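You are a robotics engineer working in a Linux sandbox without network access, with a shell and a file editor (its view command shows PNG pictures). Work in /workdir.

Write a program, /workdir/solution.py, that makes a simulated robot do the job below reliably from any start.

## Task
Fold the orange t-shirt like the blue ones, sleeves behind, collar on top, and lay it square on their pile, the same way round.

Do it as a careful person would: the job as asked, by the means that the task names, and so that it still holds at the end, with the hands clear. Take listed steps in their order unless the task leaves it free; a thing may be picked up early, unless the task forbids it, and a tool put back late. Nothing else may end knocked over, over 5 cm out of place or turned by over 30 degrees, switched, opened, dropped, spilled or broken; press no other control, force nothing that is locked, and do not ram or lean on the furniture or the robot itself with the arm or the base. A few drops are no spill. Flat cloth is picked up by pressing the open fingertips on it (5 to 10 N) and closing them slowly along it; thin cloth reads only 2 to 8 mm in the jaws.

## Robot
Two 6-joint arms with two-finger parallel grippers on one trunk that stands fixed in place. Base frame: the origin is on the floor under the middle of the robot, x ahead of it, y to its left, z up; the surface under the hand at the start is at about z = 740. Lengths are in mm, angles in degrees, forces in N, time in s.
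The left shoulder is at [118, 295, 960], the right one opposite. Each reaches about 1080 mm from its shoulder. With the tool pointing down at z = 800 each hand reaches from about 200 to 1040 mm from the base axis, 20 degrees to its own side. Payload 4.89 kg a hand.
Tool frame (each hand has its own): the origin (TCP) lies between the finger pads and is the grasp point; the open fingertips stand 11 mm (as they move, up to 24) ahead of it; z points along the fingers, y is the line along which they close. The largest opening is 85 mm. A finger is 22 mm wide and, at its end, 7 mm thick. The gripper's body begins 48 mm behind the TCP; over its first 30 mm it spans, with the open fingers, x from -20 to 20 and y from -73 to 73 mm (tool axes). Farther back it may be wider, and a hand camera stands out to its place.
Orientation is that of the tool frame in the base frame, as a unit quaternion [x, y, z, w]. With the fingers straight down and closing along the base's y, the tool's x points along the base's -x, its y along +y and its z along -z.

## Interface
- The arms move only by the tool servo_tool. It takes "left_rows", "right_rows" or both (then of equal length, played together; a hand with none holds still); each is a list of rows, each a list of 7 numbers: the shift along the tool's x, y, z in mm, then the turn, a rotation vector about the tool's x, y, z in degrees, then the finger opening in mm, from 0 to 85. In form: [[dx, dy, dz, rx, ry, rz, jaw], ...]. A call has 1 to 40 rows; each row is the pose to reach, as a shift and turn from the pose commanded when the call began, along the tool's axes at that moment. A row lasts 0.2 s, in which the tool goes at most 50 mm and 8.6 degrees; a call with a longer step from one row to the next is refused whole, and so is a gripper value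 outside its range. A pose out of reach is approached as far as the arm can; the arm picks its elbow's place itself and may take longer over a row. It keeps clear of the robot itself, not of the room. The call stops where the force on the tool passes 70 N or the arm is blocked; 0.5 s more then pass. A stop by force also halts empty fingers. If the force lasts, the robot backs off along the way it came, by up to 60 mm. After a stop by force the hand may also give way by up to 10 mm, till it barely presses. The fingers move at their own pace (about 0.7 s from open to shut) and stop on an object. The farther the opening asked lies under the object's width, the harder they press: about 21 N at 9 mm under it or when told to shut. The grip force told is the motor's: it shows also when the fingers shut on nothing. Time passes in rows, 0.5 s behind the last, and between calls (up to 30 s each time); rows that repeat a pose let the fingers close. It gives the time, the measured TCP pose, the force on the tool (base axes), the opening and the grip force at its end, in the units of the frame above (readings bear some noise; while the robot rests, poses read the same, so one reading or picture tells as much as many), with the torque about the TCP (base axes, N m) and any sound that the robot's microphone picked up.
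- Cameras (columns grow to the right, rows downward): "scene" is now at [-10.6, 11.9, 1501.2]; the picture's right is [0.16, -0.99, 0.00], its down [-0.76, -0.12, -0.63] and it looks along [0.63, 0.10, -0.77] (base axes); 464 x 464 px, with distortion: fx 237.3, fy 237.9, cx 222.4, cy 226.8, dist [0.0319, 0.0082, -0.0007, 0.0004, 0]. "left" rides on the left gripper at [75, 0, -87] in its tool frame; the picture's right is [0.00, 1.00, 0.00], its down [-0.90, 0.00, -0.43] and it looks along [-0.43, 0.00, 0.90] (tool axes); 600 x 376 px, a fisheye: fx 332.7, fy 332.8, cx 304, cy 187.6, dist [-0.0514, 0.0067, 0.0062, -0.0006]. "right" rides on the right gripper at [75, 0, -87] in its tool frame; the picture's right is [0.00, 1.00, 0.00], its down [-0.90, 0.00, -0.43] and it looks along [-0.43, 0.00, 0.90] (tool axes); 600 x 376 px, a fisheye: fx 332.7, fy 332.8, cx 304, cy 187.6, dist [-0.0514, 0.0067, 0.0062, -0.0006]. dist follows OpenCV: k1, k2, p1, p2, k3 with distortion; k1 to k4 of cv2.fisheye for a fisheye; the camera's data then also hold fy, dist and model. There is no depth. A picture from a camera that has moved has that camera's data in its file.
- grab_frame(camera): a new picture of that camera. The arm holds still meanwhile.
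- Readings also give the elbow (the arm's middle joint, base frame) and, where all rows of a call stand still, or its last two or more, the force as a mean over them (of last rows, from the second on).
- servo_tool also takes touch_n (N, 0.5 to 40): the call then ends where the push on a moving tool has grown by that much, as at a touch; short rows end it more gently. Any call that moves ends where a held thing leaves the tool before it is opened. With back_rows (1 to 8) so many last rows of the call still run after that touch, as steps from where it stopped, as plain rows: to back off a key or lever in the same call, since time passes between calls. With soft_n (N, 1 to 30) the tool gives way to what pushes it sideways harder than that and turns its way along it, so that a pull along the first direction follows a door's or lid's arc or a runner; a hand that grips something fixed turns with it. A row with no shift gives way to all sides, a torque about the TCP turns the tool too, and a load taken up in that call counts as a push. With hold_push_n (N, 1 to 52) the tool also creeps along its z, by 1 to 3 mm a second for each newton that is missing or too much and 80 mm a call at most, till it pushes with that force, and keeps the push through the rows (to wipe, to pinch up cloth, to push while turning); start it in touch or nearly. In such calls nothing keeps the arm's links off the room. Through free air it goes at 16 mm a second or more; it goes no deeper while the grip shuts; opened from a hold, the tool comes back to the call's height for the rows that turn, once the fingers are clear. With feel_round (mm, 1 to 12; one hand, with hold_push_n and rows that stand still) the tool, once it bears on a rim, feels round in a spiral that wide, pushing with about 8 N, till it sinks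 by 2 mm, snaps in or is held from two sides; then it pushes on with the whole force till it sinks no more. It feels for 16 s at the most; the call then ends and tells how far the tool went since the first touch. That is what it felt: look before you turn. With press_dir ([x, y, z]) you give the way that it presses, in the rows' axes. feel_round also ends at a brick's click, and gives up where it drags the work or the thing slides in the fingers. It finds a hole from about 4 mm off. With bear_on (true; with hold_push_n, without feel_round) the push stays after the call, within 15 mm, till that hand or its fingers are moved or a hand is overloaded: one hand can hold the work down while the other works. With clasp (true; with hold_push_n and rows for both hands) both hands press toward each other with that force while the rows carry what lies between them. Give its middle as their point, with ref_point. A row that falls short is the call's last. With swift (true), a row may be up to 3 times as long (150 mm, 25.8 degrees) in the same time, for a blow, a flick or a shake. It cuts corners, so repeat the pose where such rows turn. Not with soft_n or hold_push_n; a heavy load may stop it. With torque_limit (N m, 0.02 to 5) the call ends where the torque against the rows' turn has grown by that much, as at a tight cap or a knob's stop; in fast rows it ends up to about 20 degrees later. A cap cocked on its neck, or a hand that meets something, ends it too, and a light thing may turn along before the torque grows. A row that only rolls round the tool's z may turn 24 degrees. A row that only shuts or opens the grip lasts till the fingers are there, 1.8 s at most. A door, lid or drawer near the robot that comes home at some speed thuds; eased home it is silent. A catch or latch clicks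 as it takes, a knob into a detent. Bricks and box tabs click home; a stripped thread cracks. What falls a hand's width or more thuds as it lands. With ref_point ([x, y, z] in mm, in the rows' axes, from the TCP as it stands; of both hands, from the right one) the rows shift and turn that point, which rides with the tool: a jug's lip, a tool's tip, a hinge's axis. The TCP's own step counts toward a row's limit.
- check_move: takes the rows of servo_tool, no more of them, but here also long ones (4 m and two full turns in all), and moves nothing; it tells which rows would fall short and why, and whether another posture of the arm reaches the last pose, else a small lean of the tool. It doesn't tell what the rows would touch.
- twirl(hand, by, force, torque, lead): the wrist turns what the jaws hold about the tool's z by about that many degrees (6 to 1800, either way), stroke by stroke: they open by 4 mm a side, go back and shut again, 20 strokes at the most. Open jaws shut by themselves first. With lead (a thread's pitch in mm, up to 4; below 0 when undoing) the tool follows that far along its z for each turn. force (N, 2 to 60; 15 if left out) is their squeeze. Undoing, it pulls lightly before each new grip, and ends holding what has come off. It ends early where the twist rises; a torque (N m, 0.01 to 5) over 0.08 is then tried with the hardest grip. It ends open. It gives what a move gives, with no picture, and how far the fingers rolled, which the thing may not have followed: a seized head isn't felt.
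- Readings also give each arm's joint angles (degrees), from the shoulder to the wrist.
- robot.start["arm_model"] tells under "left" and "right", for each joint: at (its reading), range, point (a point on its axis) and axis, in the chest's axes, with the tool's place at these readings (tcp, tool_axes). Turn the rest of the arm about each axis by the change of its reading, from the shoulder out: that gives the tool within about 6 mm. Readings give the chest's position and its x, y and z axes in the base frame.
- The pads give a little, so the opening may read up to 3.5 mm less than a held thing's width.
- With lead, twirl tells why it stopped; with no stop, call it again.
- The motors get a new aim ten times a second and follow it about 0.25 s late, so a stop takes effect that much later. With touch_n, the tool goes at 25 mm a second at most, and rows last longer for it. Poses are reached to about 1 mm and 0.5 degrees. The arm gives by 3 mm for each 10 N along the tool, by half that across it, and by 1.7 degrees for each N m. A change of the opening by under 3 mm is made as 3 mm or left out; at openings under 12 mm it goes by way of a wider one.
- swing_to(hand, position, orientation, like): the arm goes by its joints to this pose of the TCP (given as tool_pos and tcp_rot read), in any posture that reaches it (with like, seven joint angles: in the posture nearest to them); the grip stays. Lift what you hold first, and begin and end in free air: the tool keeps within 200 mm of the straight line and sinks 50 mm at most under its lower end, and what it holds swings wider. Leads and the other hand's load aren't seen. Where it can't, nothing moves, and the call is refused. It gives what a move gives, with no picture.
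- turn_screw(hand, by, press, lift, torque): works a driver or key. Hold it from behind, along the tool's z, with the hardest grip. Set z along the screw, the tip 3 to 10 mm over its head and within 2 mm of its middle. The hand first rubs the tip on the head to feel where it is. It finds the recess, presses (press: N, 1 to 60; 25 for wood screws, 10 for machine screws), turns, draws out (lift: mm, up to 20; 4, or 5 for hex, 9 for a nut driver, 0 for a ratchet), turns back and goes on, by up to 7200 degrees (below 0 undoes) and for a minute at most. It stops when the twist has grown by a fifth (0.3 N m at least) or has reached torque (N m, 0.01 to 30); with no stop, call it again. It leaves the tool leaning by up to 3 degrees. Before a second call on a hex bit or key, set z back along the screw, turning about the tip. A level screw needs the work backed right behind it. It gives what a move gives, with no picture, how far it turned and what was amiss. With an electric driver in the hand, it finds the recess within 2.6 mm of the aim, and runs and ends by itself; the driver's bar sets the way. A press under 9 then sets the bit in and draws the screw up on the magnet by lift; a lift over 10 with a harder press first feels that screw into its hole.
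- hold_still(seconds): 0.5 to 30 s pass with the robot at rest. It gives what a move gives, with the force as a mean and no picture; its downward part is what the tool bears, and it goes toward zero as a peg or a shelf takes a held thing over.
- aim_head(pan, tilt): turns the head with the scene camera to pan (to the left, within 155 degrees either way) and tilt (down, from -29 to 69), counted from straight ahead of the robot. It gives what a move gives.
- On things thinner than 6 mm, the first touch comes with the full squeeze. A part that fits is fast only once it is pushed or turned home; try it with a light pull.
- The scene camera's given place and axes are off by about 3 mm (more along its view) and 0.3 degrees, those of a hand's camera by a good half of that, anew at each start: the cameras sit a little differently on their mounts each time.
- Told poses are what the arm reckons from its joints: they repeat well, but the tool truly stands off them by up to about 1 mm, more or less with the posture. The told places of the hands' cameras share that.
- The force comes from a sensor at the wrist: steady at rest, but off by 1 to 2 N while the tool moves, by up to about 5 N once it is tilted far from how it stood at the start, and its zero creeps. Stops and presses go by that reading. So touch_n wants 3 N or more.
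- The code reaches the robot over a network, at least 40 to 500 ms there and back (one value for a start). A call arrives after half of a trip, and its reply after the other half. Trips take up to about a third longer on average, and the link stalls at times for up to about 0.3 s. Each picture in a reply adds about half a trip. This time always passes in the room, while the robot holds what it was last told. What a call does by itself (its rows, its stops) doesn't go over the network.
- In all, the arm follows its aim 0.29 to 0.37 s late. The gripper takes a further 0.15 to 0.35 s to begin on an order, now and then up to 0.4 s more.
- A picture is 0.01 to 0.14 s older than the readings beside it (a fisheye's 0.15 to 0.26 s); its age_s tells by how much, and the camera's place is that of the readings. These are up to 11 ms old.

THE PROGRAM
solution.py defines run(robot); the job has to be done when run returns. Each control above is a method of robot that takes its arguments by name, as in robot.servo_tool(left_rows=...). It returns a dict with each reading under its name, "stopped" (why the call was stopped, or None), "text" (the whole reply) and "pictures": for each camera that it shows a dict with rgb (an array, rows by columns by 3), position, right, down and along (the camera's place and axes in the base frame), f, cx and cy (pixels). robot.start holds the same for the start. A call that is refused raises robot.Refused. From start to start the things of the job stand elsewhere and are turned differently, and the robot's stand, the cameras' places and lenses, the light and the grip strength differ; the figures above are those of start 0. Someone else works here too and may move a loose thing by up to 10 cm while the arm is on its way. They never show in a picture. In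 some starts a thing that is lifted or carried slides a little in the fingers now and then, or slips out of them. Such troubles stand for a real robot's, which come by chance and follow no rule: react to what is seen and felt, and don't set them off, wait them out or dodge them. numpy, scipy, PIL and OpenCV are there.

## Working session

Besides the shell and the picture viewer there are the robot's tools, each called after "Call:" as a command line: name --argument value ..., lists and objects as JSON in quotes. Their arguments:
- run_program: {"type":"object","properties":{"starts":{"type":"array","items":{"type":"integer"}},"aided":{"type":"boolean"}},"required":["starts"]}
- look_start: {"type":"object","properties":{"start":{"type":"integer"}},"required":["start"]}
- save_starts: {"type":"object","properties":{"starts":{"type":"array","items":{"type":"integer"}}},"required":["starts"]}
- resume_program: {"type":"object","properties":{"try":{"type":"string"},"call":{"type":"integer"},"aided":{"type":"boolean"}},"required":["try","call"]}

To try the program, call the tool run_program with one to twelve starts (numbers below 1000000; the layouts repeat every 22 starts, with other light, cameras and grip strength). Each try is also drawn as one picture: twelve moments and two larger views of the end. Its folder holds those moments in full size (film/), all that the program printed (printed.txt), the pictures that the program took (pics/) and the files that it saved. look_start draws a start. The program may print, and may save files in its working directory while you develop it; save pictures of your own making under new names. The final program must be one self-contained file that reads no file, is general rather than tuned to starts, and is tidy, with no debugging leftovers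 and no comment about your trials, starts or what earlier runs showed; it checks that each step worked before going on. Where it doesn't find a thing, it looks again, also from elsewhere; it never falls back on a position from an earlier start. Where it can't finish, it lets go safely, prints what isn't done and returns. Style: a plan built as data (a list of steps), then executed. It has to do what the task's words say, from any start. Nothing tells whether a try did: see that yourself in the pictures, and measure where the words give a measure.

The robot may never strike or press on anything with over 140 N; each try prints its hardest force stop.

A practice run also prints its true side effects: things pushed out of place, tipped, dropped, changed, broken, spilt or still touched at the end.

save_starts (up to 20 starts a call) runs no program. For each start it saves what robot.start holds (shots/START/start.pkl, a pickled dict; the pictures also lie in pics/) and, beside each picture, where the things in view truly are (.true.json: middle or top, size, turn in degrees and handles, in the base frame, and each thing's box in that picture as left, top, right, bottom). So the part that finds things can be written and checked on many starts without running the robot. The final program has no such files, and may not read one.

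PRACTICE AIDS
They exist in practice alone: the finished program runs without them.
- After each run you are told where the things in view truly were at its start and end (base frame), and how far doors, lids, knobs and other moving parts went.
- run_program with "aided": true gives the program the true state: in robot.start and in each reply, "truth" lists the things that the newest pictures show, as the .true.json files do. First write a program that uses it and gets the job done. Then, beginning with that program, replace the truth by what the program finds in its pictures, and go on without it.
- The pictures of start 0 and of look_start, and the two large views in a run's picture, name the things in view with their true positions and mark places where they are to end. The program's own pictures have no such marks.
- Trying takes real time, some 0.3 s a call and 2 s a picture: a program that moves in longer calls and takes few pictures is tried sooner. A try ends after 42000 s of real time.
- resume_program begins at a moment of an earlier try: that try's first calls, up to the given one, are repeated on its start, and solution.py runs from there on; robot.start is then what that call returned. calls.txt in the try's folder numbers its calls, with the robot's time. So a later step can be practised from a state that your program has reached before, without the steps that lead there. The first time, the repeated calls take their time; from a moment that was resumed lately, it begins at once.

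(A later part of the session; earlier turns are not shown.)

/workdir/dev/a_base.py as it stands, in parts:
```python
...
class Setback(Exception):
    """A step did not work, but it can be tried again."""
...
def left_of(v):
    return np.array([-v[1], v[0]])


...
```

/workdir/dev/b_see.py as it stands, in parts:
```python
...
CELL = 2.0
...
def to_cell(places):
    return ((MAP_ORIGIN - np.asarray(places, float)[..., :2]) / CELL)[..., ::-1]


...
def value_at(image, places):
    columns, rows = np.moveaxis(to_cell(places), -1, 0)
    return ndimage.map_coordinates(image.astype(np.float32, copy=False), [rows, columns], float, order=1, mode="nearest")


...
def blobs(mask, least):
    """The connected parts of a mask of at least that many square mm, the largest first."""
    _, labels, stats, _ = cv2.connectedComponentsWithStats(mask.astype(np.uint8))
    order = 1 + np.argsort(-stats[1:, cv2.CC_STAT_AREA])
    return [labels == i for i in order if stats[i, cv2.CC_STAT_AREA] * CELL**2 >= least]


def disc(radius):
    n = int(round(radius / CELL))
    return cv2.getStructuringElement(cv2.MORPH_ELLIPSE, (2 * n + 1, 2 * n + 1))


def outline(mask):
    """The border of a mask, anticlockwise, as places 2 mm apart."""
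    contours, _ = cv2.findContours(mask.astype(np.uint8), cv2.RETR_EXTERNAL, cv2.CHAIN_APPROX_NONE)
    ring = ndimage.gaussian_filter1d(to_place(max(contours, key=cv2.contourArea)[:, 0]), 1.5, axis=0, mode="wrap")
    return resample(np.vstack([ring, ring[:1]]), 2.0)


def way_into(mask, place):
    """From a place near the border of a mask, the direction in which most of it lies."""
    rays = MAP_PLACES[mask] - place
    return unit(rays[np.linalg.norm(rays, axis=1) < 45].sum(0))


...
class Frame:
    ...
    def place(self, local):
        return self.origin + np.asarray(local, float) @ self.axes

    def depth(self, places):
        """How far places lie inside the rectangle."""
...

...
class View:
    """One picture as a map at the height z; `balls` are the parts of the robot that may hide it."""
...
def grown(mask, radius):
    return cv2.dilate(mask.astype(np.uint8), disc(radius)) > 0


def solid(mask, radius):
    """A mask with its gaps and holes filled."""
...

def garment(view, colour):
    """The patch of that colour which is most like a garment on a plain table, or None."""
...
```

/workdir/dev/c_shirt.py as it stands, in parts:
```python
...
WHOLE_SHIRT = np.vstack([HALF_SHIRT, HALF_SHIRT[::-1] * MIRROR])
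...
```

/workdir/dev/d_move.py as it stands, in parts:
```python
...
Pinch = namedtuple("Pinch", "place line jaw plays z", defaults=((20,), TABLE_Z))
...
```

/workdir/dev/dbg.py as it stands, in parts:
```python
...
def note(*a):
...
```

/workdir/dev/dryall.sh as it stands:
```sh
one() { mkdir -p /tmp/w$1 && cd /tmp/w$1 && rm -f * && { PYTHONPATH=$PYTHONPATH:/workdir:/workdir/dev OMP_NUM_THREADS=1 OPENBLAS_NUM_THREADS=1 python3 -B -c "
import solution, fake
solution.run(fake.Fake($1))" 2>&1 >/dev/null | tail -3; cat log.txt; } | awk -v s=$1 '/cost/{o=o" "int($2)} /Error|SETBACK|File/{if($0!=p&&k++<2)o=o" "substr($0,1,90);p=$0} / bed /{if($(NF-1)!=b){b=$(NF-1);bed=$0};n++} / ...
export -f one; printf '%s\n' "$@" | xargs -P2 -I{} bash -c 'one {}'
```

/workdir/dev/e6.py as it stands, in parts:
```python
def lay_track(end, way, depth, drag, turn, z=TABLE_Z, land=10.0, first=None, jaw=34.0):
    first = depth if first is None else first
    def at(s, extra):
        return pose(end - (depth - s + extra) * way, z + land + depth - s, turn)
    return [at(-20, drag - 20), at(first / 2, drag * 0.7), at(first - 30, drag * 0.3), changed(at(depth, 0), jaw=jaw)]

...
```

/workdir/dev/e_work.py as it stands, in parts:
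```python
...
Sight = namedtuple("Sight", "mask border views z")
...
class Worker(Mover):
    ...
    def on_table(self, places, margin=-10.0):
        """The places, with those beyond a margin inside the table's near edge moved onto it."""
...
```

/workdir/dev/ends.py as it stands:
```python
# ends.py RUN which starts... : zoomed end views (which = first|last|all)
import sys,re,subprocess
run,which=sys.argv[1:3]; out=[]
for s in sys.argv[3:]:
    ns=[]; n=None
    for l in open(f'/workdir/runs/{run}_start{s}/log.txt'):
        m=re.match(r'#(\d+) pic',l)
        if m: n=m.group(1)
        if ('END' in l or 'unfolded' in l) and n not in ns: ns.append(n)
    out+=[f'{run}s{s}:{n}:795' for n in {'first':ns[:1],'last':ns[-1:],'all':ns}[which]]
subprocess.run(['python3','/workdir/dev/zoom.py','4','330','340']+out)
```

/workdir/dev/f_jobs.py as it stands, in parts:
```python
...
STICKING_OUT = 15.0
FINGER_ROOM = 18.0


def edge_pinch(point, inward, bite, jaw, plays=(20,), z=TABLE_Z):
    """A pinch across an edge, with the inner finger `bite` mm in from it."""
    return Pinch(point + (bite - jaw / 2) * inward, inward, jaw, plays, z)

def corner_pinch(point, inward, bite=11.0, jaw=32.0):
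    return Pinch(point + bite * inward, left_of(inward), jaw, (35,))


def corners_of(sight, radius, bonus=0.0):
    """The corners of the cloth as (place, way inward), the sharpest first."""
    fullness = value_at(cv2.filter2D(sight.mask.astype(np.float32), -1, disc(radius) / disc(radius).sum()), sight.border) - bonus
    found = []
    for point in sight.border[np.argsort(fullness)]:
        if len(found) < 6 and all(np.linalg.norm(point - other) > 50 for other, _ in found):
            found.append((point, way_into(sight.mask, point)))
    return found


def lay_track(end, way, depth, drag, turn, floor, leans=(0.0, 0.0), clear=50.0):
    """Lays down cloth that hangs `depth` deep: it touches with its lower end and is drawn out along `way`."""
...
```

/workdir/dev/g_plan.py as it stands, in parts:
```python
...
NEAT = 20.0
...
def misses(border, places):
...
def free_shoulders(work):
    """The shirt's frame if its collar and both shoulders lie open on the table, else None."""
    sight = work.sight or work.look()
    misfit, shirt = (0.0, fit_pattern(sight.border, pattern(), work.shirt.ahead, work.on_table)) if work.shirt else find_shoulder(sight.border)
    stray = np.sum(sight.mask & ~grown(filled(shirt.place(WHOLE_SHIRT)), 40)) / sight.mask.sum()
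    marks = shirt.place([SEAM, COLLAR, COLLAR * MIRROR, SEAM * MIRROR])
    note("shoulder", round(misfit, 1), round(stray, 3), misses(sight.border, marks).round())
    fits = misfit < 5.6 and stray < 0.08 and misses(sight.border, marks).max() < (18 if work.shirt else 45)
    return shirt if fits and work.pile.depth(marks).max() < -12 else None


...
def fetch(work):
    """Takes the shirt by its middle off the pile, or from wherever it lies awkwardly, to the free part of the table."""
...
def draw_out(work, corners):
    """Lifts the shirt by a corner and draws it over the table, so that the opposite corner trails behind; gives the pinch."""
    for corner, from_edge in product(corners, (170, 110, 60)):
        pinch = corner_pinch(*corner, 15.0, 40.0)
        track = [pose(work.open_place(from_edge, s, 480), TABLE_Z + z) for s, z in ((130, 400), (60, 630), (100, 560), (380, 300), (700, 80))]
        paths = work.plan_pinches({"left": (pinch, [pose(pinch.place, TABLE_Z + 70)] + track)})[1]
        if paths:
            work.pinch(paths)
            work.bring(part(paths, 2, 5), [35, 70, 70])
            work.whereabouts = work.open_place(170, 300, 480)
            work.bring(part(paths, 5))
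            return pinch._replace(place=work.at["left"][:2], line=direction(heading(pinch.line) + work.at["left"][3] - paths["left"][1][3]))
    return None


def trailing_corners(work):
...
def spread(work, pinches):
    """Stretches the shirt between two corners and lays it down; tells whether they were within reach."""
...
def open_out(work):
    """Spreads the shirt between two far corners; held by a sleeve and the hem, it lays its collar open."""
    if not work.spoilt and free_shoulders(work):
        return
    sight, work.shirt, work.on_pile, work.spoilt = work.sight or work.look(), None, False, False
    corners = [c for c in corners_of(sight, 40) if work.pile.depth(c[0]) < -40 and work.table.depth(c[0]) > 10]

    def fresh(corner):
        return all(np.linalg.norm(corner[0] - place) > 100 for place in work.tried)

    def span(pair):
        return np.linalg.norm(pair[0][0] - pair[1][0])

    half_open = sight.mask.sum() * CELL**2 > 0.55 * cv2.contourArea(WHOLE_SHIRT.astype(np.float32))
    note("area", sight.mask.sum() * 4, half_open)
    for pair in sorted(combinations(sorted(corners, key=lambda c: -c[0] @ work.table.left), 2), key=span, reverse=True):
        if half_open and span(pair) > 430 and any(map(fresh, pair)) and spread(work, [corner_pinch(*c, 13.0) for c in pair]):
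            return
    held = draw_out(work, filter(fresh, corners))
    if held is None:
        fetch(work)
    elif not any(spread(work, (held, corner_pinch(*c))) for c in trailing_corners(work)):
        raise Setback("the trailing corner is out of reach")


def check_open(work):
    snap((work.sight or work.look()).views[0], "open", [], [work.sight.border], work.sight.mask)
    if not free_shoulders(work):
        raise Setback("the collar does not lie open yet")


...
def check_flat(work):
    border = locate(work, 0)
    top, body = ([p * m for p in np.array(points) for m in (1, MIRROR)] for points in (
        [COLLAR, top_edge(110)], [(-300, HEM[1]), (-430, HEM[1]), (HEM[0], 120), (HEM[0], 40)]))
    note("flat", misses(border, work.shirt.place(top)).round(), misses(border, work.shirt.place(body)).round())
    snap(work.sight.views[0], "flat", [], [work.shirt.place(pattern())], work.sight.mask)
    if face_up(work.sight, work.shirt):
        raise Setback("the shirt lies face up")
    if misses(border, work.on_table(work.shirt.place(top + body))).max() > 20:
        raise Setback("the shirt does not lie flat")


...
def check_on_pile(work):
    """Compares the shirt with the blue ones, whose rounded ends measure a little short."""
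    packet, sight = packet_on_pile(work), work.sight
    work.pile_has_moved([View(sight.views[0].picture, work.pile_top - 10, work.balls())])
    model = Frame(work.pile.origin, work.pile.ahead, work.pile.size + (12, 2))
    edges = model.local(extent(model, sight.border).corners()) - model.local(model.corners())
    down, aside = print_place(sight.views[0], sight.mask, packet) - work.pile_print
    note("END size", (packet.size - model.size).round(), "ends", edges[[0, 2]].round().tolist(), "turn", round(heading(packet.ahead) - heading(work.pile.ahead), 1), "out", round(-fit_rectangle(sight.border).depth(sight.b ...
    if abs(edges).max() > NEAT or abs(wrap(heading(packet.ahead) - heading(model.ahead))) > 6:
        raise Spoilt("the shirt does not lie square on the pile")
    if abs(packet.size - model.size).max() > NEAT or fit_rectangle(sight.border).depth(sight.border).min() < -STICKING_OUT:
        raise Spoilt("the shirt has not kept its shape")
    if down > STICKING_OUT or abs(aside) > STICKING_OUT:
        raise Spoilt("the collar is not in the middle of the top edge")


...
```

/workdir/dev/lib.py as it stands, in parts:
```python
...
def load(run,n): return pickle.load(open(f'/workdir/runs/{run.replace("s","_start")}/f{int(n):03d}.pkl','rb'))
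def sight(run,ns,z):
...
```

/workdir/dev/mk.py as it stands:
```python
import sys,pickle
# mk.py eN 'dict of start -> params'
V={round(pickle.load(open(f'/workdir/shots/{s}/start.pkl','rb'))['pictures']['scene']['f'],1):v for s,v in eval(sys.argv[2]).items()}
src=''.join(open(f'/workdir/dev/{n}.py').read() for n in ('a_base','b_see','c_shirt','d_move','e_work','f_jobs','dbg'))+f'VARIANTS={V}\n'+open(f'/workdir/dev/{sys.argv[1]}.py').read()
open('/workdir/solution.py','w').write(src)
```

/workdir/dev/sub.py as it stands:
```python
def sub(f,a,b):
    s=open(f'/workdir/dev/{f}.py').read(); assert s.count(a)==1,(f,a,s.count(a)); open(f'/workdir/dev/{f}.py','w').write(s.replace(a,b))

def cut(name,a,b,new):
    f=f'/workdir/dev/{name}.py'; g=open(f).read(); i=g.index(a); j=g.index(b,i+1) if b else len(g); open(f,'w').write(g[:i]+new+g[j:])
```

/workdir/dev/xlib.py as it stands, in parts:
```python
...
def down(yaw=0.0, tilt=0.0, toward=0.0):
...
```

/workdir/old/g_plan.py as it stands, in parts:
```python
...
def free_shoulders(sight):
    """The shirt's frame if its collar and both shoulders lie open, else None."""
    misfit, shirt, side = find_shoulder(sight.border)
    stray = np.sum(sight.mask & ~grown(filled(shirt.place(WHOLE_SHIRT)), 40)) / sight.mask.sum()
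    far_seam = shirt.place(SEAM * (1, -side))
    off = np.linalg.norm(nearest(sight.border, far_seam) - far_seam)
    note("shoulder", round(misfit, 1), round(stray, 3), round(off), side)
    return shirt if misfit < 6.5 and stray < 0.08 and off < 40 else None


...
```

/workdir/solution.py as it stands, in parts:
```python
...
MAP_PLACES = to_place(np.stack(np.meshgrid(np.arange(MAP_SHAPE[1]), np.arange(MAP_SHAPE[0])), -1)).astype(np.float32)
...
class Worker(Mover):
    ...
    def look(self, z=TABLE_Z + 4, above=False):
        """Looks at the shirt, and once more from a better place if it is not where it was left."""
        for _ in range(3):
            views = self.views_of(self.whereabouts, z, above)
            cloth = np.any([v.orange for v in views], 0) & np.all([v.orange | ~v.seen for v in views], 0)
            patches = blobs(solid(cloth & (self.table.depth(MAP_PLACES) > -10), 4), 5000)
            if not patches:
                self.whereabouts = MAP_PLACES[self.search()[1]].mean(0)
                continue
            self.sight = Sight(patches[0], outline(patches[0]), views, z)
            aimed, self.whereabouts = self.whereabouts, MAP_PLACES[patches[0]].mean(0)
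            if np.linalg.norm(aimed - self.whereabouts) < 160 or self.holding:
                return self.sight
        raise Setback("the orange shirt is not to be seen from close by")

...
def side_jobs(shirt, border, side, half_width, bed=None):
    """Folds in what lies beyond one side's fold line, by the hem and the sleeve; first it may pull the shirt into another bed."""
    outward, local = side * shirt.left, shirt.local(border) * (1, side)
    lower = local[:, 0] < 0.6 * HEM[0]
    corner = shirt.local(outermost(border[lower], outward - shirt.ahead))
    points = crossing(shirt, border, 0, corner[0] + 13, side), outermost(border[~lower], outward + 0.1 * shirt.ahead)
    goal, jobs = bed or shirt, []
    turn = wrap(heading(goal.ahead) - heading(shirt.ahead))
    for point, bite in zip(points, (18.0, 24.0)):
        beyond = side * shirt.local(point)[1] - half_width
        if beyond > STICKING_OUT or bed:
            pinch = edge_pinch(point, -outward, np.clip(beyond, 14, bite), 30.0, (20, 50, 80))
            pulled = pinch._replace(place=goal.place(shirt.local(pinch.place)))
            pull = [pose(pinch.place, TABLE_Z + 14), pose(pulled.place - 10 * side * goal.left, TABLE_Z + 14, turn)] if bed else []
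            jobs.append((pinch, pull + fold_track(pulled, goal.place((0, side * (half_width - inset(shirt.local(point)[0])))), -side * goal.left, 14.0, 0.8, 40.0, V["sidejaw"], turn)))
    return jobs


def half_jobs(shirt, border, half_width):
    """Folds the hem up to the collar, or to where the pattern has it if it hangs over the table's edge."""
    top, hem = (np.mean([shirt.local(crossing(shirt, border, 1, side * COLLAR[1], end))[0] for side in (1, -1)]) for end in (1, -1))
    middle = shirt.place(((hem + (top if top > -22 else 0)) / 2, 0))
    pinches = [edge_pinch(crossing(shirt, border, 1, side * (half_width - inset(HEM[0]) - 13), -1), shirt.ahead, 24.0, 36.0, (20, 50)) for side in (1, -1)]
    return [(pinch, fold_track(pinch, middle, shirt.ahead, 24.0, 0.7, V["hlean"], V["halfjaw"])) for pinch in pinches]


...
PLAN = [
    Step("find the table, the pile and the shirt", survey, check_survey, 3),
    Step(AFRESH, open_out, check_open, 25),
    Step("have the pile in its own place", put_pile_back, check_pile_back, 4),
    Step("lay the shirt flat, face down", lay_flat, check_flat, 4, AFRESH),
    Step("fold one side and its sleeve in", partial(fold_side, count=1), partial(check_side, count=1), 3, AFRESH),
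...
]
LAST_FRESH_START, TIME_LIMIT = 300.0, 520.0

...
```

View /workdir/pics/a.png

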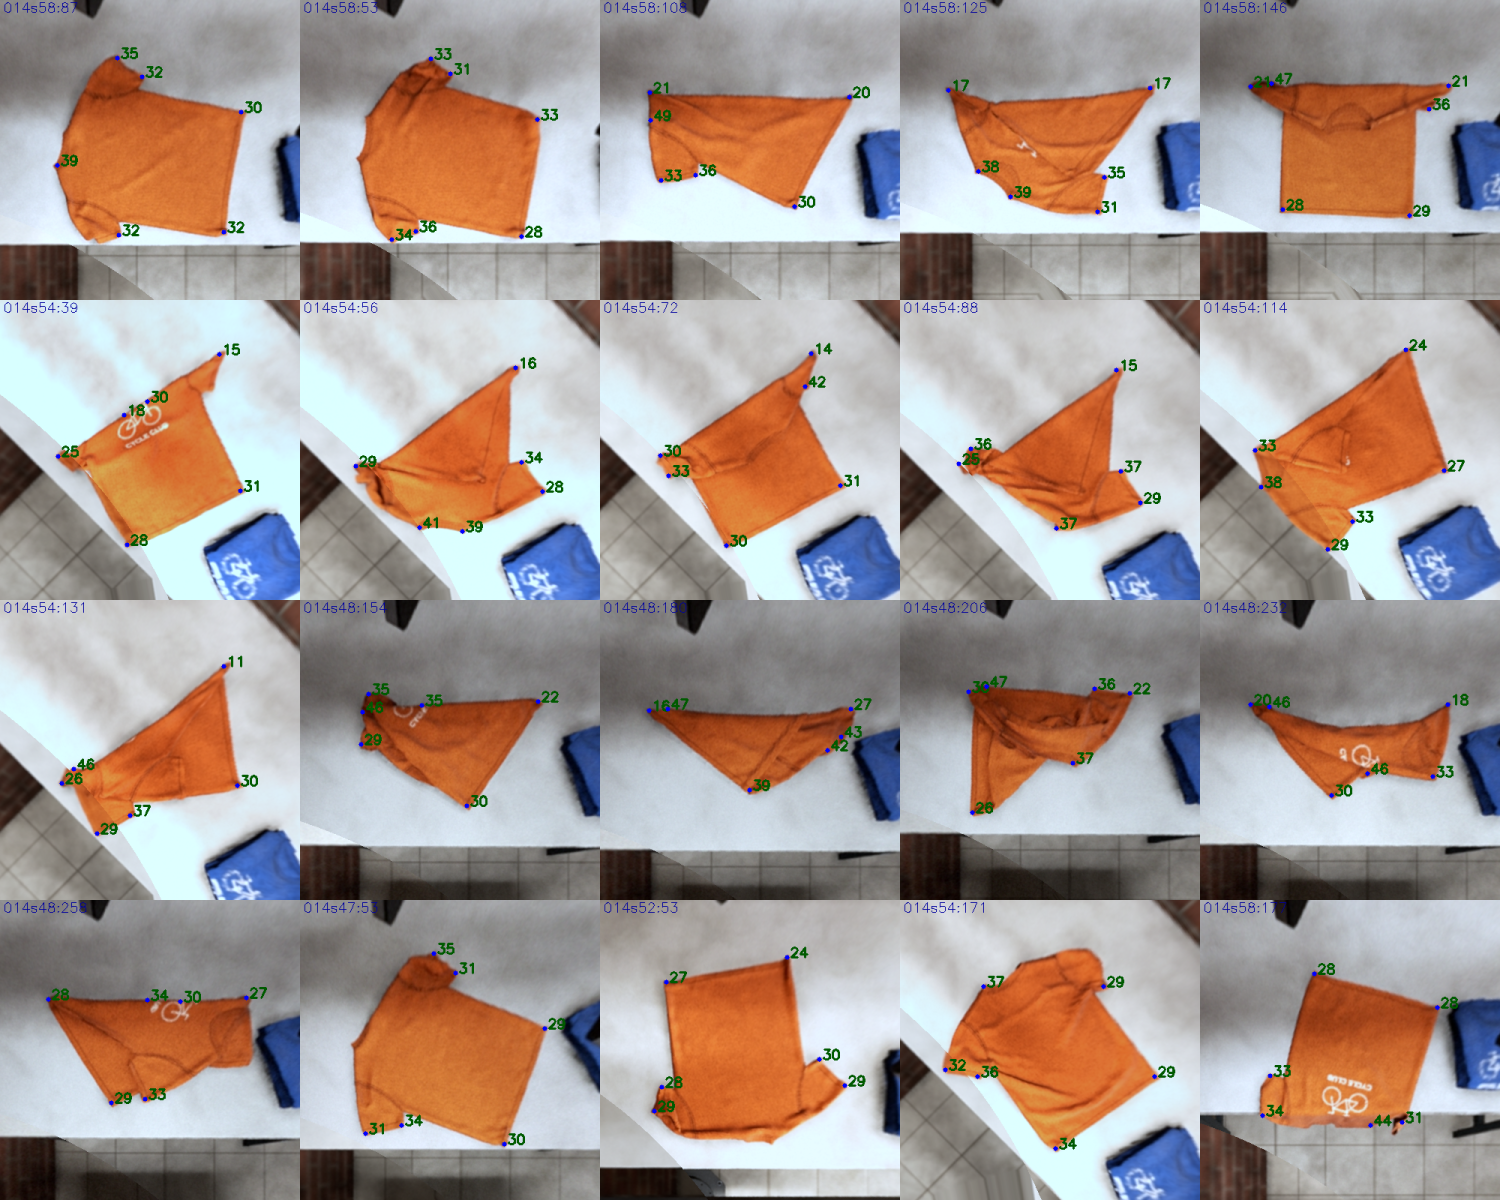

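```bash
cd /workdir; mkdir -p old14; cp dev/[a-g]_*.py old14/
python3 - <<'E'
exec(open('/workdir/dev/sub.py').read())
sub('f_jobs','''def corner_pinch(point, inward, bite=11.0, jaw=32.0):
    return Pinch(point + bite * inward, left_of(inward), jaw, (35,))
''','''def corner_pinch(corner, bite=11.0, jaw=32.0):
    return Pinch(corner.place + bite * corner.inward, left_of(corner.inward), jaw, (35,))
''')
sub('f_jobs','''FINGER_ROOM = 18.0
''','''FINGER_ROOM = 18.0

# A corner's bluntness is the share of a disc about it that is cloth.
Corner = namedtuple("Corner", "place inward bluntness")
''')
cut('f_jobs','def corners_of','def lay_track','''def corners_of(sight, radius, bonus=0.0):
    """The corners of the cloth, the sharpest first."""
    shares = value_at(cv2.filter2D(sight.mask.astype(np.float32), -1, disc(radius) / disc(radius).sum()), sight.border)
    found = []
    for i in np.argsort(shares - bonus):
        if len(found) < 6 and all(np.linalg.norm(sight.border[i] - corner.place) > 50 for corner in found):
            found.append(Corner(sight.border[i], way_into(sight.mask, sight.border[i]), shares[i]))
    return found


''')
sub('g_plan','corner_pinch(*corner, 15.0, 40.0)','corner_pinch(corner, 15.0, 40.0)')
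cut('g_plan','    corners = [c for c in corners_of(sight, 40)','def check_open','''    corners = [c for c in corners_of(sight, 40) if work.pile.depth(c.place) < -40 and work.table.depth(c.place) > 10]
    sharp = sorted((c for c in corners if c.bluntness < 0.37), key=lambda c: -c.place @ work.table.left)
    openness = sight.mask.sum() * CELL**2 / cv2.contourArea(WHOLE_SHIRT.astype(np.float32))

    def fresh(corner):
        return all(np.linalg.norm(corner.place - place) > 100 for place in work.tried)

    def span(pair):
        return np.linalg.norm(pair[0].place - pair[1].place)

    def like_a_cuff(corner):
        return openness > 0.3 and any(50 < span((corner, c)) < 120 and max(corner.bluntness, c.bluntness) < 0.38 for c in corners)

    note("area", sight.mask.sum() * 4, openness > 0.55)
    for pair in sorted(combinations(sharp, 2), key=span, reverse=True):
        if openness > 0.55 and span(pair) > 430 and any(map(fresh, pair)) and spread(work, [corner_pinch(c, 13.0) for c in pair]):
            return
    held = draw_out(work, sorted(filter(fresh, corners), key=like_a_cuff, reverse=True))
    if held is None:
        fetch(work)
    elif not any(spread(work, (held, corner_pinch(c))) for c in trailing_corners(work)):
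        raise Setback("the trailing corner is out of reach")


''')
sub('g_plan','misfit < 5.6','misfit < 6')
sub('g_plan','''    if misses(border, work.on_table(work.shirt.place(top + body))).max() > 20:''','''    if any(misses(border, work.on_table(work.shirt.place(marks))).max() > most for marks, most in ((top, 22), (body, 30))):''')
sub('g_plan','abs(aside) > STICKING_OUT','abs(aside) > NEAT')
E
cat > /tmp/c.py <<'E'
exec(open('/workdir/dev/lib.py').read())
ims=[]
for run,n in [('014s54',39),('014s48',154),('014s48',258),('014s48',232),('014s48',128)]:
  for mode in (0,1):
    vs=[View(load(run,k)[0],744) for k in (n-1,n)]
    if mode==0: cloth=np.any([v.orange for v in vs],0)&np.all([v.orange|~v.seen for v in vs],0)
    else:
        os_=[solid(v.orange,6) for v in vs]; cloth=np.any(os_,0)&np.all([o|~v.seen for o,v in zip(os_,vs)],0)
    g=[garment(v,v.orange) for v in vs]; cloth&=np.any([grown(x,10) for x in g if x is not None],0)
    m=blobs(solid(cloth,4),5000)[0]; s=Sight(m,outline(m),vs,744)
    im=np.clip(np.where(s.views[0].seen[...,None],s.views[0].rgb,s.views[1].rgb),0,255).astype('u1').copy()
    cv2.polylines(im,[to_cell(s.border).round().astype('i4')],True,(0,255,0),1)
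    for c in corners_of(s,40):
        q=tuple(map(int,to_cell(c.place))); cv2.circle(im,q,3,(0,0,255),-1); cv2.putText(im,str(int(100*c.bluntness)),(q[0]+4,q[1]),0,.6,(0,90,0),2)
    ys,xs=np.nonzero(s.mask); im=cv2.getRectSubPix(im,(300,300),((xs.min()+xs.max())//2+.5,(ys.min()+ys.max())//2+.5))
    ims.append(im)
cv2.imwrite('/workdir/pics/a.png',np.vstack([np.hstack(ims[i::2]) for i in (0,1)])[:,:,::-1])
E
python3 /tmp/c.py
```

```text
(no output)
```

View /workdir/pics/a.png

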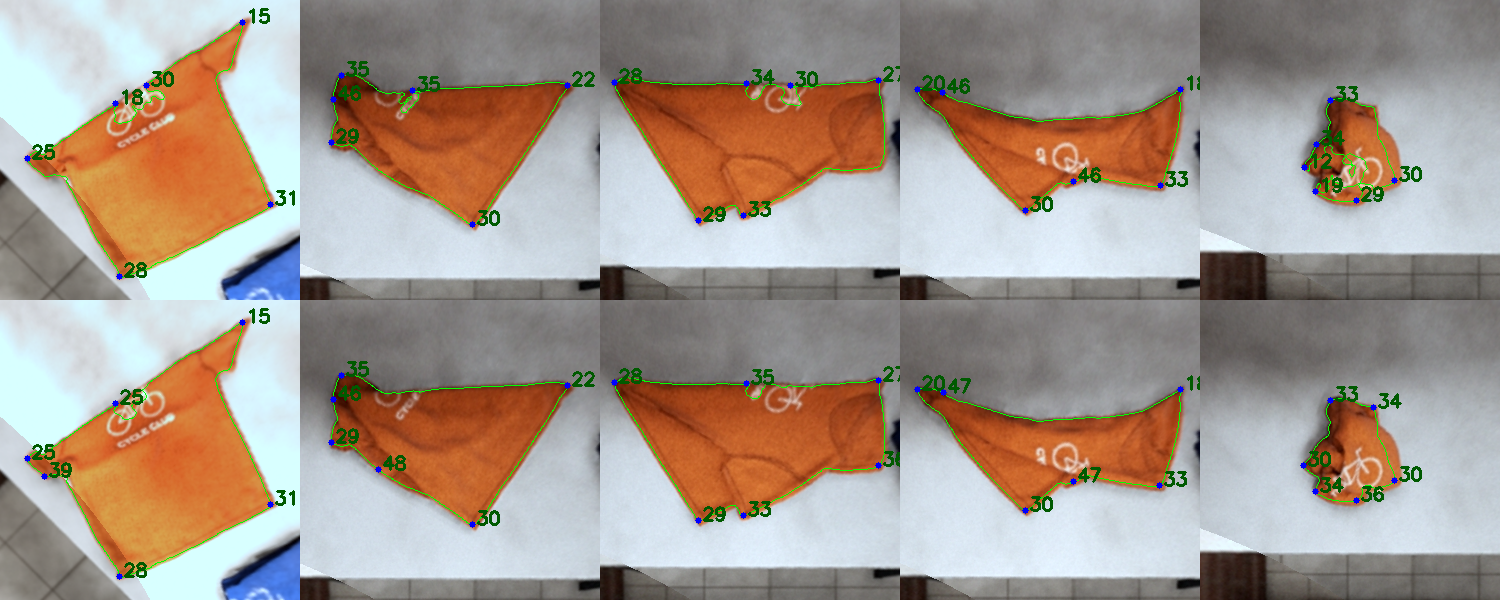

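```bash
cd /workdir; python3 - <<'E'
exec(open('/workdir/dev/sub.py').read())
sub('e_work','''            cloth = np.any([v.orange for v in views], 0) & np.all([v.orange | ~v.seen for v in views], 0)
            patches = blobs(solid(cloth & (self.table.depth(MAP_PLACES) > -10), 4), 5000)
''','''            shown = [solid(v.orange & (self.table.depth(MAP_PLACES) > -10), 10) for v in views]
            patches = blobs(solid(np.any(shown, 0) & np.all([cloth | ~v.seen for cloth, v in zip(shown, views)], 0), 4), 5000)
''')
sub('g_plan','LAST_FRESH_START, TIME_LIMIT = 300.0, 520.0','LAST_FRESH_START, TIME_LIMIT = 480.0, 700.0')
sub('f_jobs','V["sidejaw"]','24.0'); sub('f_jobs','V["hlean"], V["halfjaw"]','25.0, 36.0')
E
cat > dev/final.py <<'E'
# builds the final solution.py (no dev aids)
import re
src=open('/workdir/dev/head.txt').read()+''.join(open(f'/workdir/dev/{n}.py').read() for n in ('a_base','b_see','c_shirt','d_move','e_work','f_jobs','g_plan'))
src=''.join(l for l in src.splitlines(True) if not re.match(r'\s*(note\(|snap\(|robot = dev_start|dev_spoil\()',l))
src=re.sub(r'LAST_FRESH_START, TIME_LIMIT = .*','LAST_FRESH_START, TIME_LIMIT = 1200.0, 1700.0',src)
open('/workdir/solution.py','w').write(src.rstrip()+'\n')
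E
cat > dev/head.txt <<'E'
"""Folds the orange t-shirt like the blue ones and lays it on their pile.

The shirt is stretched between two far corners until its collar lies open, taken by
the shoulders and laid face down. Both sides are folded in with their sleeves, the hem
is folded up to the collar, and the packet is turned over onto the pile.
PLAN, at the end, lists these steps, each with the check that it has to pass.
"""

E
python3 dev/mk.py g_plan "{}"; time bash dev/dryall.sh 0 14 | sort -k2 -n; python3 -m pyflakes solution.py 2>&1 | head
```

```text
== 0:   bed [592. 441.] 100 8.4 73.6 False n=2 | 5 4 47 17 | #107 62s t=108.0
== 14:   bed [909. 444.] 80 78.2 213.9 False n=14 | 9 41 30 27 | #107 50s t=111.0
python3.13: No module named pyflakes
real	1m4.137s
user	1m50.408s
sys	0m5.117s
```

Call:
run_program --starts '[76,98,120,80,102,53,55,56,57,61,62,64]' --aided false

```text
start 76: the program ran to its end; ended at 834 s after 330 calls; force stops 0; side effects: none; picture: runs/015_start76/film.png
truly, at the start (base frame, mm): orange t-shirt middle [741.0, -318.0, 770.0], its own corners (two of the hem, then the upper outer ends) [[711.0, -243.0, 742.0], [711.0, -326.0, 745.0], [665.0, -359.0, 741.0], [779.0, -220.0, 741.0]], the middle of its top edge [781.0, -411.0, 749.0], 17% lying open; folded blue t-shirt middle [532.0, -528.0, 771.0], turned -151.0 degrees; folded blue t-shirt middle [539.0, -535.0, 750.0], turned -154.0 degrees
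truly, at the end (base frame, mm): orange t-shirt middle [525.0, -519.0, 796.0], its own corners (two of the hem, then the upper outer ends) [[583.0, -609.0, 791.0], [528.0, -638.0, 796.0], [578.0, -539.0, 807.0], [484.0, -543.0, 795.0]], the middle of its top edge [585.0, -624.0, 799.0], 27% lying open; folded blue t-shirt middle [531.0, -522.0, 771.0], turned -150.0 degrees; folded blue t-shirt middle [532.0, -526.0, 750.0], turned -152.0 degrees
Setback (open the shirt out): the collar does not lie open yet.
Setback (lay the shirt flat, face down): the shirt does not lie flat.
Setback (lay the shirt flat, face down): the shoulders do not lie open.
Setback (lay the shirt flat, face down): the hands cannot reach to lay the shirt flat.
Setback (open the shirt out): the collar does not lie open yet.
Setback (open the shirt out): the collar does not lie open yet.
Setback (lay the shirt flat, face down): the hands cannot reach to lay the shirt flat.
Setback (open the shirt out): the collar does not lie open yet.
Setback (open the shirt out): the collar does not lie open yet.

start 98: the program ran to its end; ended at 317 s after 140 calls; force stops 0; side effects: none; picture: runs/015_start98/film.png
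truly, at the start (base frame, mm): orange t-shirt middle [741.0, -318.0, 770.0], its own corners (two of the hem, then the upper outer ends) [[711.0, -243.0, 742.0], [711.0, -326.0, 745.0], [665.0, -359.0, 741.0], [779.0, -220.0, 741.0]], the middle of its top edge [781.0, -411.0, 749.0], 17% lying open; folded blue t-shirt middle [532.0, -528.0, 771.0], turned -151.0 degrees; folded blue t-shirt middle [539.0, -535.0, 750.0], turned -154.0 degrees
truly, at the end (base frame, mm): orange t-shirt middle [537.0, -502.0, 794.0], its own corners (two of the hem, then the upper outer ends) [[648.0, -583.0, 787.0], [514.0, -657.0, 797.0], [586.0, -498.0, 799.0], [521.0, -529.0, 793.0]], the middle of its top edge [597.0, -600.0, 789.0], 28% lying open; folded blue t-shirt middle [533.0, -523.0, 771.0], turned -149.0 degrees; folded blue t-shirt middle [536.0, -528.0, 750.0], turned -151.0 degrees
Setback (fold the other side and its sleeve in): something still sticks out at the side.

start 120: the program ran to its end; ended at 327 s after 140 calls; force stops 0; side effects: none; picture: runs/015_start120/film.png
truly, at the start (base frame, mm): orange t-shirt middle [741.0, -318.0, 770.0], its own corners (two of the hem, then the upper outer ends) [[711.0, -243.0, 742.0], [711.0, -326.0, 745.0], [665.0, -359.0, 741.0], [779.0, -220.0, 741.0]], the middle of its top edge [781.0, -411.0, 749.0], 17% lying open; folded blue t-shirt middle [532.0, -528.0, 771.0], turned -151.0 degrees; folded blue t-shirt middle [539.0, -535.0, 750.0], turned -154.0 degrees
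truly, at the end (base frame, mm): orange t-shirt middle [530.0, -506.0, 795.0], its own corners (two of the hem, then the upper outer ends) [[612.0, -587.0, 790.0], [500.0, -636.0, 802.0], [565.0, -522.0, 790.0], [524.0, -549.0, 798.0]], the middle of its top edge [578.0, -614.0, 789.0], 28% lying open; folded blue t-shirt middle [534.0, -523.0, 771.0], turned -148.0 degrees; folded blue t-shirt middle [535.0, -529.0, 750.0], turned -150.0 degrees
Setback (fold the other side and its sleeve in): something still sticks out at the side.

start 80: the program ran to its end; ended at 496 s after 184 calls; force stops 0; side effects: none; picture: runs/015_start80/film.png
truly, at the start (base frame, mm): orange t-shirt middle [803.0, -80.0, 770.0], its own corners (two of the hem, then the upper outer ends) [[729.0, -50.0, 742.0], [789.0, -107.0, 745.0], [781.0, -163.0, 741.0], [759.0, 16.0, 741.0]], the middle of its top edge [898.0, -116.0, 749.0], 18% lying open; folded blue t-shirt middle [805.0, -303.0, 771.0], turned -85.0 degrees; folded blue t-shirt middle [817.0, -294.0, 750.0], turned -87.0 degrees
truly, at the end (base frame, mm): orange t-shirt middle [904.0, 128.0, 745.0], its own corners (two of the hem, then the upper outer ends) [[1028.0, -157.0, 742.0], [831.0, 100.0, 741.0], [979.0, 324.0, 741.0], [693.0, 4.0, 748.0]], the middle of its top edge [773.0, 267.0, 742.0], 70% lying open
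Setback (lay the shirt flat, face down): the shirt does not lie flat.
Setback (lay the shirt flat, face down): the shoulders do not lie open.
Setback (lay the shirt flat, face down): the shirt lies face up.
Setback (lay the shirt flat, face down): the shoulders do not lie open.
Setback (open the shirt out): the collar does not lie open yet.
Setback (open the shirt out): the collar does not lie open yet.
Setback (lay the shirt flat, face down): the shirt lies face up.
Setback (lay the shirt flat, face down): the shoulders do not lie open.
Setback (lay the shirt flat, face down): the hands cannot reach to lay the shirt flat.
Not done: lay the shirt flat, face down; fold one side and its sleeve in; fold the other side and its sleeve in; fold the shirt in half; have the pile within reach of both hands; lay the shirt square on the pile, collar on top; leave the pile where it stood

start 102: the program ran to its end; ended at 250 s after 112 calls; force stops 0; side effects: none; picture: runs/015_start102/film.png
truly, at the start (base frame, mm): orange t-shirt middle [803.0, -79.0, 770.0], its own corners (two of the hem, then the upper outer ends) [[729.0, -49.0, 742.0], [789.0, -106.0, 745.0], [781.0, -163.0, 741.0], [759.0, 16.0, 741.0]], the middle of its top edge [899.0, -116.0, 749.0], 18% lying open; folded blue t-shirt middle [805.0, -302.0, 771.0], turned -85.0 degrees; folded blue t-shirt middle [818.0, -294.0, 750.0], turned -87.0 degrees
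truly, at the end (base frame, mm): orange t-shirt middle [797.0, -306.0, 798.0], its own corners (two of the hem, then the upper outer ends) [[895.0, -265.0, 801.0], [888.0, -332.0, 791.0], [840.0, -312.0, 804.0], [829.0, -326.0, 792.0]], the middle of its top edge [915.0, -293.0, 783.0], 27% lying open; folded blue t-shirt middle [805.0, -302.0, 771.0], turned -85.0 degrees; folded blue t-shirt middle [818.0, -294.0, 750.0], turned -87.0 degrees

start 53: the program ran to its end; ended at 325 s after 129 calls; force stops 0; side effects: none; picture: runs/015_start53/film.png
truly, at the start (base frame, mm): orange t-shirt middle [728.0, -26.0, 770.0], its own corners (two of the hem, then the upper outer ends) [[649.0, -13.0, 742.0], [720.0, -56.0, 744.0], [724.0, -112.0, 741.0], [665.0, 57.0, 741.0]], the middle of its top edge [829.0, -41.0, 749.0], 18% lying open; folded blue t-shirt middle [700.0, -283.0, 771.0], turned -88.0 degrees; folded blue t-shirt middle [709.0, -277.0, 750.0], turned -90.0 degrees
truly, at the end (base frame, mm): orange t-shirt middle [693.0, -282.0, 795.0], its own corners (two of the hem, then the upper outer ends) [[801.0, -233.0, 790.0], [803.0, -310.0, 786.0], [723.0, -256.0, 801.0], [710.0, -324.0, 790.0]], the middle of its top edge [807.0, -276.0, 784.0], 27% lying open; folded blue t-shirt middle [700.0, -283.0, 771.0], turned -88.0 degrees; folded blue t-shirt middle [709.0, -278.0, 750.0], turned -90.0 degrees
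Setback (open the shirt out): the collar does not lie open yet.

start 55: the program ran to its end; ended at 277 s after 111 calls; force stops 0; side effects: none; picture: runs/015_start55/film.png
truly, at the start (base frame, mm): orange t-shirt middle [466.0, 145.0, 770.0], its own corners (two of the hem, then the upper outer ends) [[387.0, 155.0, 742.0], [459.0, 115.0, 745.0], [465.0, 58.0, 741.0], [400.0, 226.0, 741.0]], the middle of its top edge [568.0, 133.0, 749.0], 17% lying open; folded blue t-shirt middle [471.0, -278.0, 771.0], turned -101.0 degrees; folded blue t-shirt middle [481.0, -281.0, 750.0], turned -104.0 degrees
truly, at the end (base frame, mm): orange t-shirt middle [462.0, -281.0, 798.0], its own corners (two of the hem, then the upper outer ends) [[565.0, -264.0, 790.0], [546.0, -334.0, 788.0], [438.0, -324.0, 799.0], [480.0, -291.0, 796.0]], the middle of its top edge [577.0, -328.0, 783.0], 26% lying open; folded blue t-shirt middle [471.0, -277.0, 771.0], turned -101.0 degrees; folded blue t-shirt middle [481.0, -281.0, 750.0], turned -104.0 degrees

start 56: the program ran to its end; ended at 229 s after 111 calls; force stops 0; side effects: none; picture: runs/015_start56/film.png
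truly, at the start (base frame, mm): orange t-shirt middle [476.0, -97.0, 770.0], its own corners (two of the hem, then the upper outer ends) [[406.0, -55.0, 742.0], [457.0, -121.0, 745.0], [440.0, -175.0, 741.0], [447.0, 4.0, 741.0]], the middle of its top edge [564.0, -148.0, 749.0], 18% lying open; folded blue t-shirt middle [597.0, -414.0, 771.0], turned -98.0 degrees; folded blue t-shirt middle [607.0, -419.0, 750.0], turned -101.0 degrees
truly, at the end (base frame, mm): orange t-shirt middle [584.0, -404.0, 796.0], its own corners (two of the hem, then the upper outer ends) [[680.0, -396.0, 794.0], [674.0, -458.0, 792.0], [618.0, -369.0, 801.0], [598.0, -436.0, 796.0]], the middle of its top edge [699.0, -433.0, 783.0], 27% lying open; folded blue t-shirt middle [597.0, -414.0, 771.0], turned -98.0 degrees; folded blue t-shirt middle [607.0, -419.0, 750.0], turned -101.0 degrees

start 57: the program ran to its end; ended at 265 s after 111 calls; force stops 0; side effects: none; picture: runs/015_start57/film.png
truly, at the start (base frame, mm): orange t-shirt middle [448.0, 173.0, 770.0], its own corners (two of the hem, then the upper outer ends) [[369.0, 161.0, 742.0], [449.0, 142.0, 745.0], [471.0, 90.0, 741.0], [362.0, 233.0, 741.0]], the middle of its top edge [549.0, 190.0, 749.0], 18% lying open; folded blue t-shirt middle [398.0, -241.0, 771.0], turned -115.0 degrees; folded blue t-shirt middle [408.0, -237.0, 750.0], turned -117.0 degrees
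truly, at the end (base frame, mm): orange t-shirt middle [389.0, -237.0, 796.0], its own corners (two of the hem, then the upper outer ends) [[487.0, -265.0, 790.0], [438.0, -325.0, 792.0], [437.0, -251.0, 808.0], [391.0, -272.0, 807.0]], the middle of its top edge [500.0, -281.0, 783.0], 28% lying open; folded blue t-shirt middle [398.0, -241.0, 771.0], turned -115.0 degrees; folded blue t-shirt middle [408.0, -237.0, 750.0], turned -117.0 degrees

start 61: the program ran to its end; ended at 269 s after 110 calls; force stops 0; side effects: none; picture: runs/015_start61/film.png
truly, at the start (base frame, mm): orange t-shirt middle [436.0, 105.0, 770.0], its own corners (two of the hem, then the upper outer ends) [[358.0, 124.0, 742.0], [425.0, 76.0, 745.0], [425.0, 19.0, 741.0], [380.0, 193.0, 741.0]], the middle of its top edge [535.0, 81.0, 749.0], 18% lying open; folded blue t-shirt middle [463.0, -179.0, 771.0], turned -120.0 degrees; folded blue t-shirt middle [473.0, -176.0, 750.0], turned -123.0 degrees
truly, at the end (base frame, mm): orange t-shirt middle [462.0, -177.0, 798.0], its own corners (two of the hem, then the upper outer ends) [[556.0, -187.0, 796.0], [525.0, -239.0, 794.0], [511.0, -160.0, 807.0], [469.0, -157.0, 804.0]], the middle of its top edge [559.0, -259.0, 780.0], 27% lying open; folded blue t-shirt middle [462.0, -180.0, 771.0], turned -120.0 degrees; folded blue t-shirt middle [473.0, -176.0, 750.0], turned -123.0 degrees

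start 62: the program ran to its end; ended at 243 s after 111 calls; force stops 0; side effects: none; picture: runs/015_start62/film.png
truly, at the start (base frame, mm): orange t-shirt middle [811.0, 129.0, 770.0], its own corners (two of the hem, then the upper outer ends) [[742.0, 171.0, 742.0], [791.0, 104.0, 745.0], [774.0, 50.0, 741.0], [783.0, 230.0, 741.0]], the middle of its top edge [898.0, 76.0, 749.0], 18% lying open; folded blue t-shirt middle [826.0, -300.0, 771.0], turned -63.0 degrees; folded blue t-shirt middle [832.0, -292.0, 750.0], turned -65.0 degrees
truly, at the end (base frame, mm): orange t-shirt middle [816.0, -303.0, 795.0], its own corners (two of the hem, then the upper outer ends) [[879.0, -245.0, 796.0], [915.0, -305.0, 787.0], [844.0, -249.0, 804.0], [867.0, -313.0, 795.0]], the middle of its top edge [929.0, -244.0, 782.0], 29% lying open; folded blue t-shirt middle [826.0, -300.0, 771.0], turned -63.0 degrees; folded blue t-shirt middle [832.0, -292.0, 750.0], turned -65.0 degrees

start 64: the program ran to its end; ended at 587 s after 226 calls; force stops 0; side effects: none; picture: runs/015_start64/film.png
truly, at the start (base frame, mm): orange t-shirt middle [439.0, -54.0, 770.0], its own corners (two of the hem, then the upper outer ends) [[363.0, -30.0, 742.0], [427.0, -82.0, 745.0], [423.0, -139.0, 741.0], [388.0, 38.0, 741.0]], the middle of its top edge [537.0, -83.0, 749.0], 18% lying open; folded blue t-shirt middle [455.0, -336.0, 771.0], turned -65.0 degrees; folded blue t-shirt middle [462.0, -328.0, 750.0], turned -67.0 degrees
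truly, at the end (base frame, mm): orange t-shirt middle [427.0, -335.0, 797.0], its own corners (two of the hem, then the upper outer ends) [[501.0, -255.0, 791.0], [537.0, -348.0, 788.0], [439.0, -301.0, 793.0], [399.0, -330.0, 797.0]], the middle of its top edge [535.0, -299.0, 787.0], 26% lying open; folded blue t-shirt middle [450.0, -338.0, 771.0], turned -64.0 degrees; folded blue t-shirt middle [457.0, -329.0, 750.0], turned -67.0 degrees
Setback (lay the shirt square on the pile, collar on top): the shirt does not lie square on the pile.
Setback (open the shirt out): the collar does not lie open yet.
```

```bash
cd /workdir; for s in 76 98 120 80 102 53 55 56 57 61 62 64; do echo "== $s"; grep -E "END|packet|flat |drawn|back|follow" runs/015_start$s/log.txt | uniq | sed 's/  */ /g' | cut -c1-130; done; python3 dev/ends.py 015 all 76 98 120 102 53 55 56 57 61 62 64
```

```text
== 76
 flat [27. 45. 12. 24.] [9. 3. 9. 5. 0. 6. 2. 3.]
 flat [ 7. 11. 5. 9.] [ 7. 5. 13. 1. 6. 1. 3. 2.]
 packet [233. 197.] -0.9
 drawn [-43. 87.] [-39. 82.] -0.4 [235. 212.]
 follow [ 3. -5.] 5.6
 follow [-4. -9.] -2.4
 END size [-9. -7.] ends [[-10.0, -1.0], [1.0, -2.0]] turn -3.4 out 8 fill 0.96 print -19 4
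 back [-1. 1.]
 follow [-6. -9.] -2.0
 END size [-8. -7.] ends [[-10.0, -2.0], [1.0, -2.0]] turn -3.4 out 8 fill 0.96 print -19 4
== 98
 flat [9. 6. 9. 6.] [2. 1. 1. 8. 2. 5. 4. 9.]
 packet [246. 213.] -2.4
 drawn [-44. 87.] [-40. 83.] -0.3 [230. 210.]
 follow [ 0. 10.] -1.2
 follow [-3. 1.] -0.4
 END size [-2. 11.] ends [[-13.0, 16.0], [-11.0, 6.0]] turn -0.3 out 9 fill 0.93 print 0 4
 back [2. 2.]
 follow [-4. 2.] -0.7
 END size [-3. 11.] ends [[-14.0, 16.0], [-11.0, 6.0]] turn -0.3 out 11 fill 0.93 print 1 6
== 120
 flat [10. 6. 8. 2.] [1. 3. 4. 6. 1. 3. 2. 2.]
 packet [256. 210.] -3.2
 drawn [-44. 88.] [-42. 82.] 0.4 [231. 211.]
 follow [-2. 4.] -0.1
 follow [-6. 1.] -0.6
 END size [-4. 17.] ends [[-15.0, 9.0], [-11.0, -8.0]] turn -0.0 out 9 fill 0.95 print -4 5
 back [3. 2.]
 follow [-6. 3.] -0.6
 END size [-5. 17.] ends [[-16.0, 9.0], [-10.0, -8.0]] turn -0.0 out 9 fill 0.94 print -4 6
== 80
 flat [13. 28. 6. 11.] [ 1. 3. 4. 6. 2. 10. 6. 2.]
 flat [106. 108. 74. 75.] [2. 4. 4. 1. 1. 2. 1. 1.]
 flat [101. 105. 68. 75.] [1. 1. 2. 2. 3. 1. 1. 1.]
== 102
 flat [11. 7. 6. 3.] [ 2. 3. 1. 4. 4. 9. 5. 13.]
 packet [239. 204.] 0.9
 follow [6. 1.] 3.0
 follow [-0. 0.] 0.0
 END size [-3. 0.] ends [[-5.0, -1.0], [-2.0, -2.0]] turn -1.0 out 7 fill 0.96 print -11 5
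 follow [-0. 0.] 0.0
 END size [-3. 0.] ends [[-5.0, -1.0], [-2.0, -2.0]] turn -1.0 out 7 fill 0.96 print -11 5
== 53
 flat [10. 13. 5. 6.] [ 1. 0. 2. 1. 4. 13. 1. 1.]
 packet [244. 212.] 0.7
 follow [2. 3.] 0.7
 follow [0. 0.] 0.0
 END size [-1. 5.] ends [[-1.0, 3.0], [-2.0, -2.0]] turn 1.6 out 9 fill 0.96 print -4 -3
 follow [0. 0.] 0.0
 END size [-1. 5.] ends [[-1.0, 3.0], [-2.0, -2.0]] turn 1.6 out 9 fill 0.96 print -4 -3
== 55
 flat [6. 6. 2. 2.] [ 1. 0. 12. 3. 2. 2. 3. 0.]
 packet [233. 207.] 2.0
 follow [2. 0.] 3.1
 follow [-3. -4.] -1.0
 END size [ 1. -5.] ends [[-2.0, -6.0], [-1.0, -5.0]] turn -1.3 out 7 fill 0.96 print -12 -10
 follow [-3. -4.] -1.0
 END size [ 1. -5.] ends [[-2.0, -6.0], [-1.0, -5.0]] turn -1.3 out 7 fill 0.96 print -12 -10
== 56
 flat [8. 9. 5. 4.] [2. 0. 1. 3. 1. 1. 2. 1.]
 packet [241. 202.] 0.4
 follow [5. 1.] 0.9
 follow [-1. 0.] -0.3
 END size [-4. 3.] ends [[-9.0, 7.0], [-5.0, 4.0]] turn 0.2 out 10 fill 0.94 print -8 2
 follow [-1. 0.] -0.3
 END size [-4. 3.] ends [[-9.0, 7.0], [-5.0, 4.0]] turn 0.2 out 10 fill 0.94 print -8 2
== 57
 flat [4. 6. 1. 2.] [ 1. 1. 16. 1. 14. 2. 2. 1.]
 packet [237. 205.] 0.4
 follow [-6. 1.] 2.0
 follow [0. 0.] 0.0
 END size [-1. 6.] ends [[-7.0, 3.0], [-6.0, -3.0]] turn 0.6 out 8 fill 0.95 print -10 8
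 follow [0. 0.] 0.0
 END size [-1. 6.] ends [[-7.0, 3.0], [-6.0, -3.0]] turn 0.6 out 8 fill 0.95 print -10 8
== 61
 flat [4. 9. 1. 4.] [ 1. 2. 12. 2. 6. 1. 1. 1.]
 packet [233. 205.] 1.6
 follow [-1. 5.] 1.2
 follow [-1. -1.] 0.1
 END size [-2. -2.] ends [[3.0, -0.0], [5.0, 1.0]] turn 1.6 out 7 fill 0.95 print -17 -11
 follow [-1. -1.] 0.1
 END size [-2. -2.] ends [[3.0, -0.0], [5.0, 1.0]] turn 1.6 out 7 fill 0.95 print -17 -11
== 62
 flat [10. 10. 4. 5.] [ 2. 1. 1. 12. 2. 2. 1. 3.]
 packet [236. 200.] 1.9
 follow [7. 5.] 1.1
 follow [0. 0.] 0.0
 END size [5. 3.] ends [[-1.0, 1.0], [-5.0, -2.0]] turn -0.4 out 8 fill 0.95 print -13 3
 follow [0. 0.] 0.0
 END size [5. 3.] ends [[-1.0, 1.0], [-5.0, -2.0]] turn -0.4 out 8 fill 0.95 print -13 3
== 64
 flat [ 9. 10. 6. 6.] [3. 1. 2. 5. 5. 5. 3. 2.]
 packet [242. 205.] 1.0
 follow [11. -4.] 1.0
 follow [-3. -8.] -2.3
 END size [-13. 5.] ends [[-32.0, 1.0], [-20.0, -4.0]] turn 3.3 out 11 fill 0.92 print -9 3
 flat [17. 16. 16. 3.] [ 8. 7. 2. 24. 1. 2. 1. 1.]
 packet [240. 201.] -0.3
 follow [10. -1.] 0.6
 follow [-11. 5.] -0.3
 END size [-1. -8.] ends [[-17.0, 6.0], [-16.0, 14.0]] turn -1.5 out 13 fill 0.94 print -14 -2
 follow [-11. 5.] -0.3
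 END size [-1. -8.] ends [[-17.0, 6.0], [-16.0, 14.0]] turn -1.5 out 13 fill 0.94 print -14 -2
```

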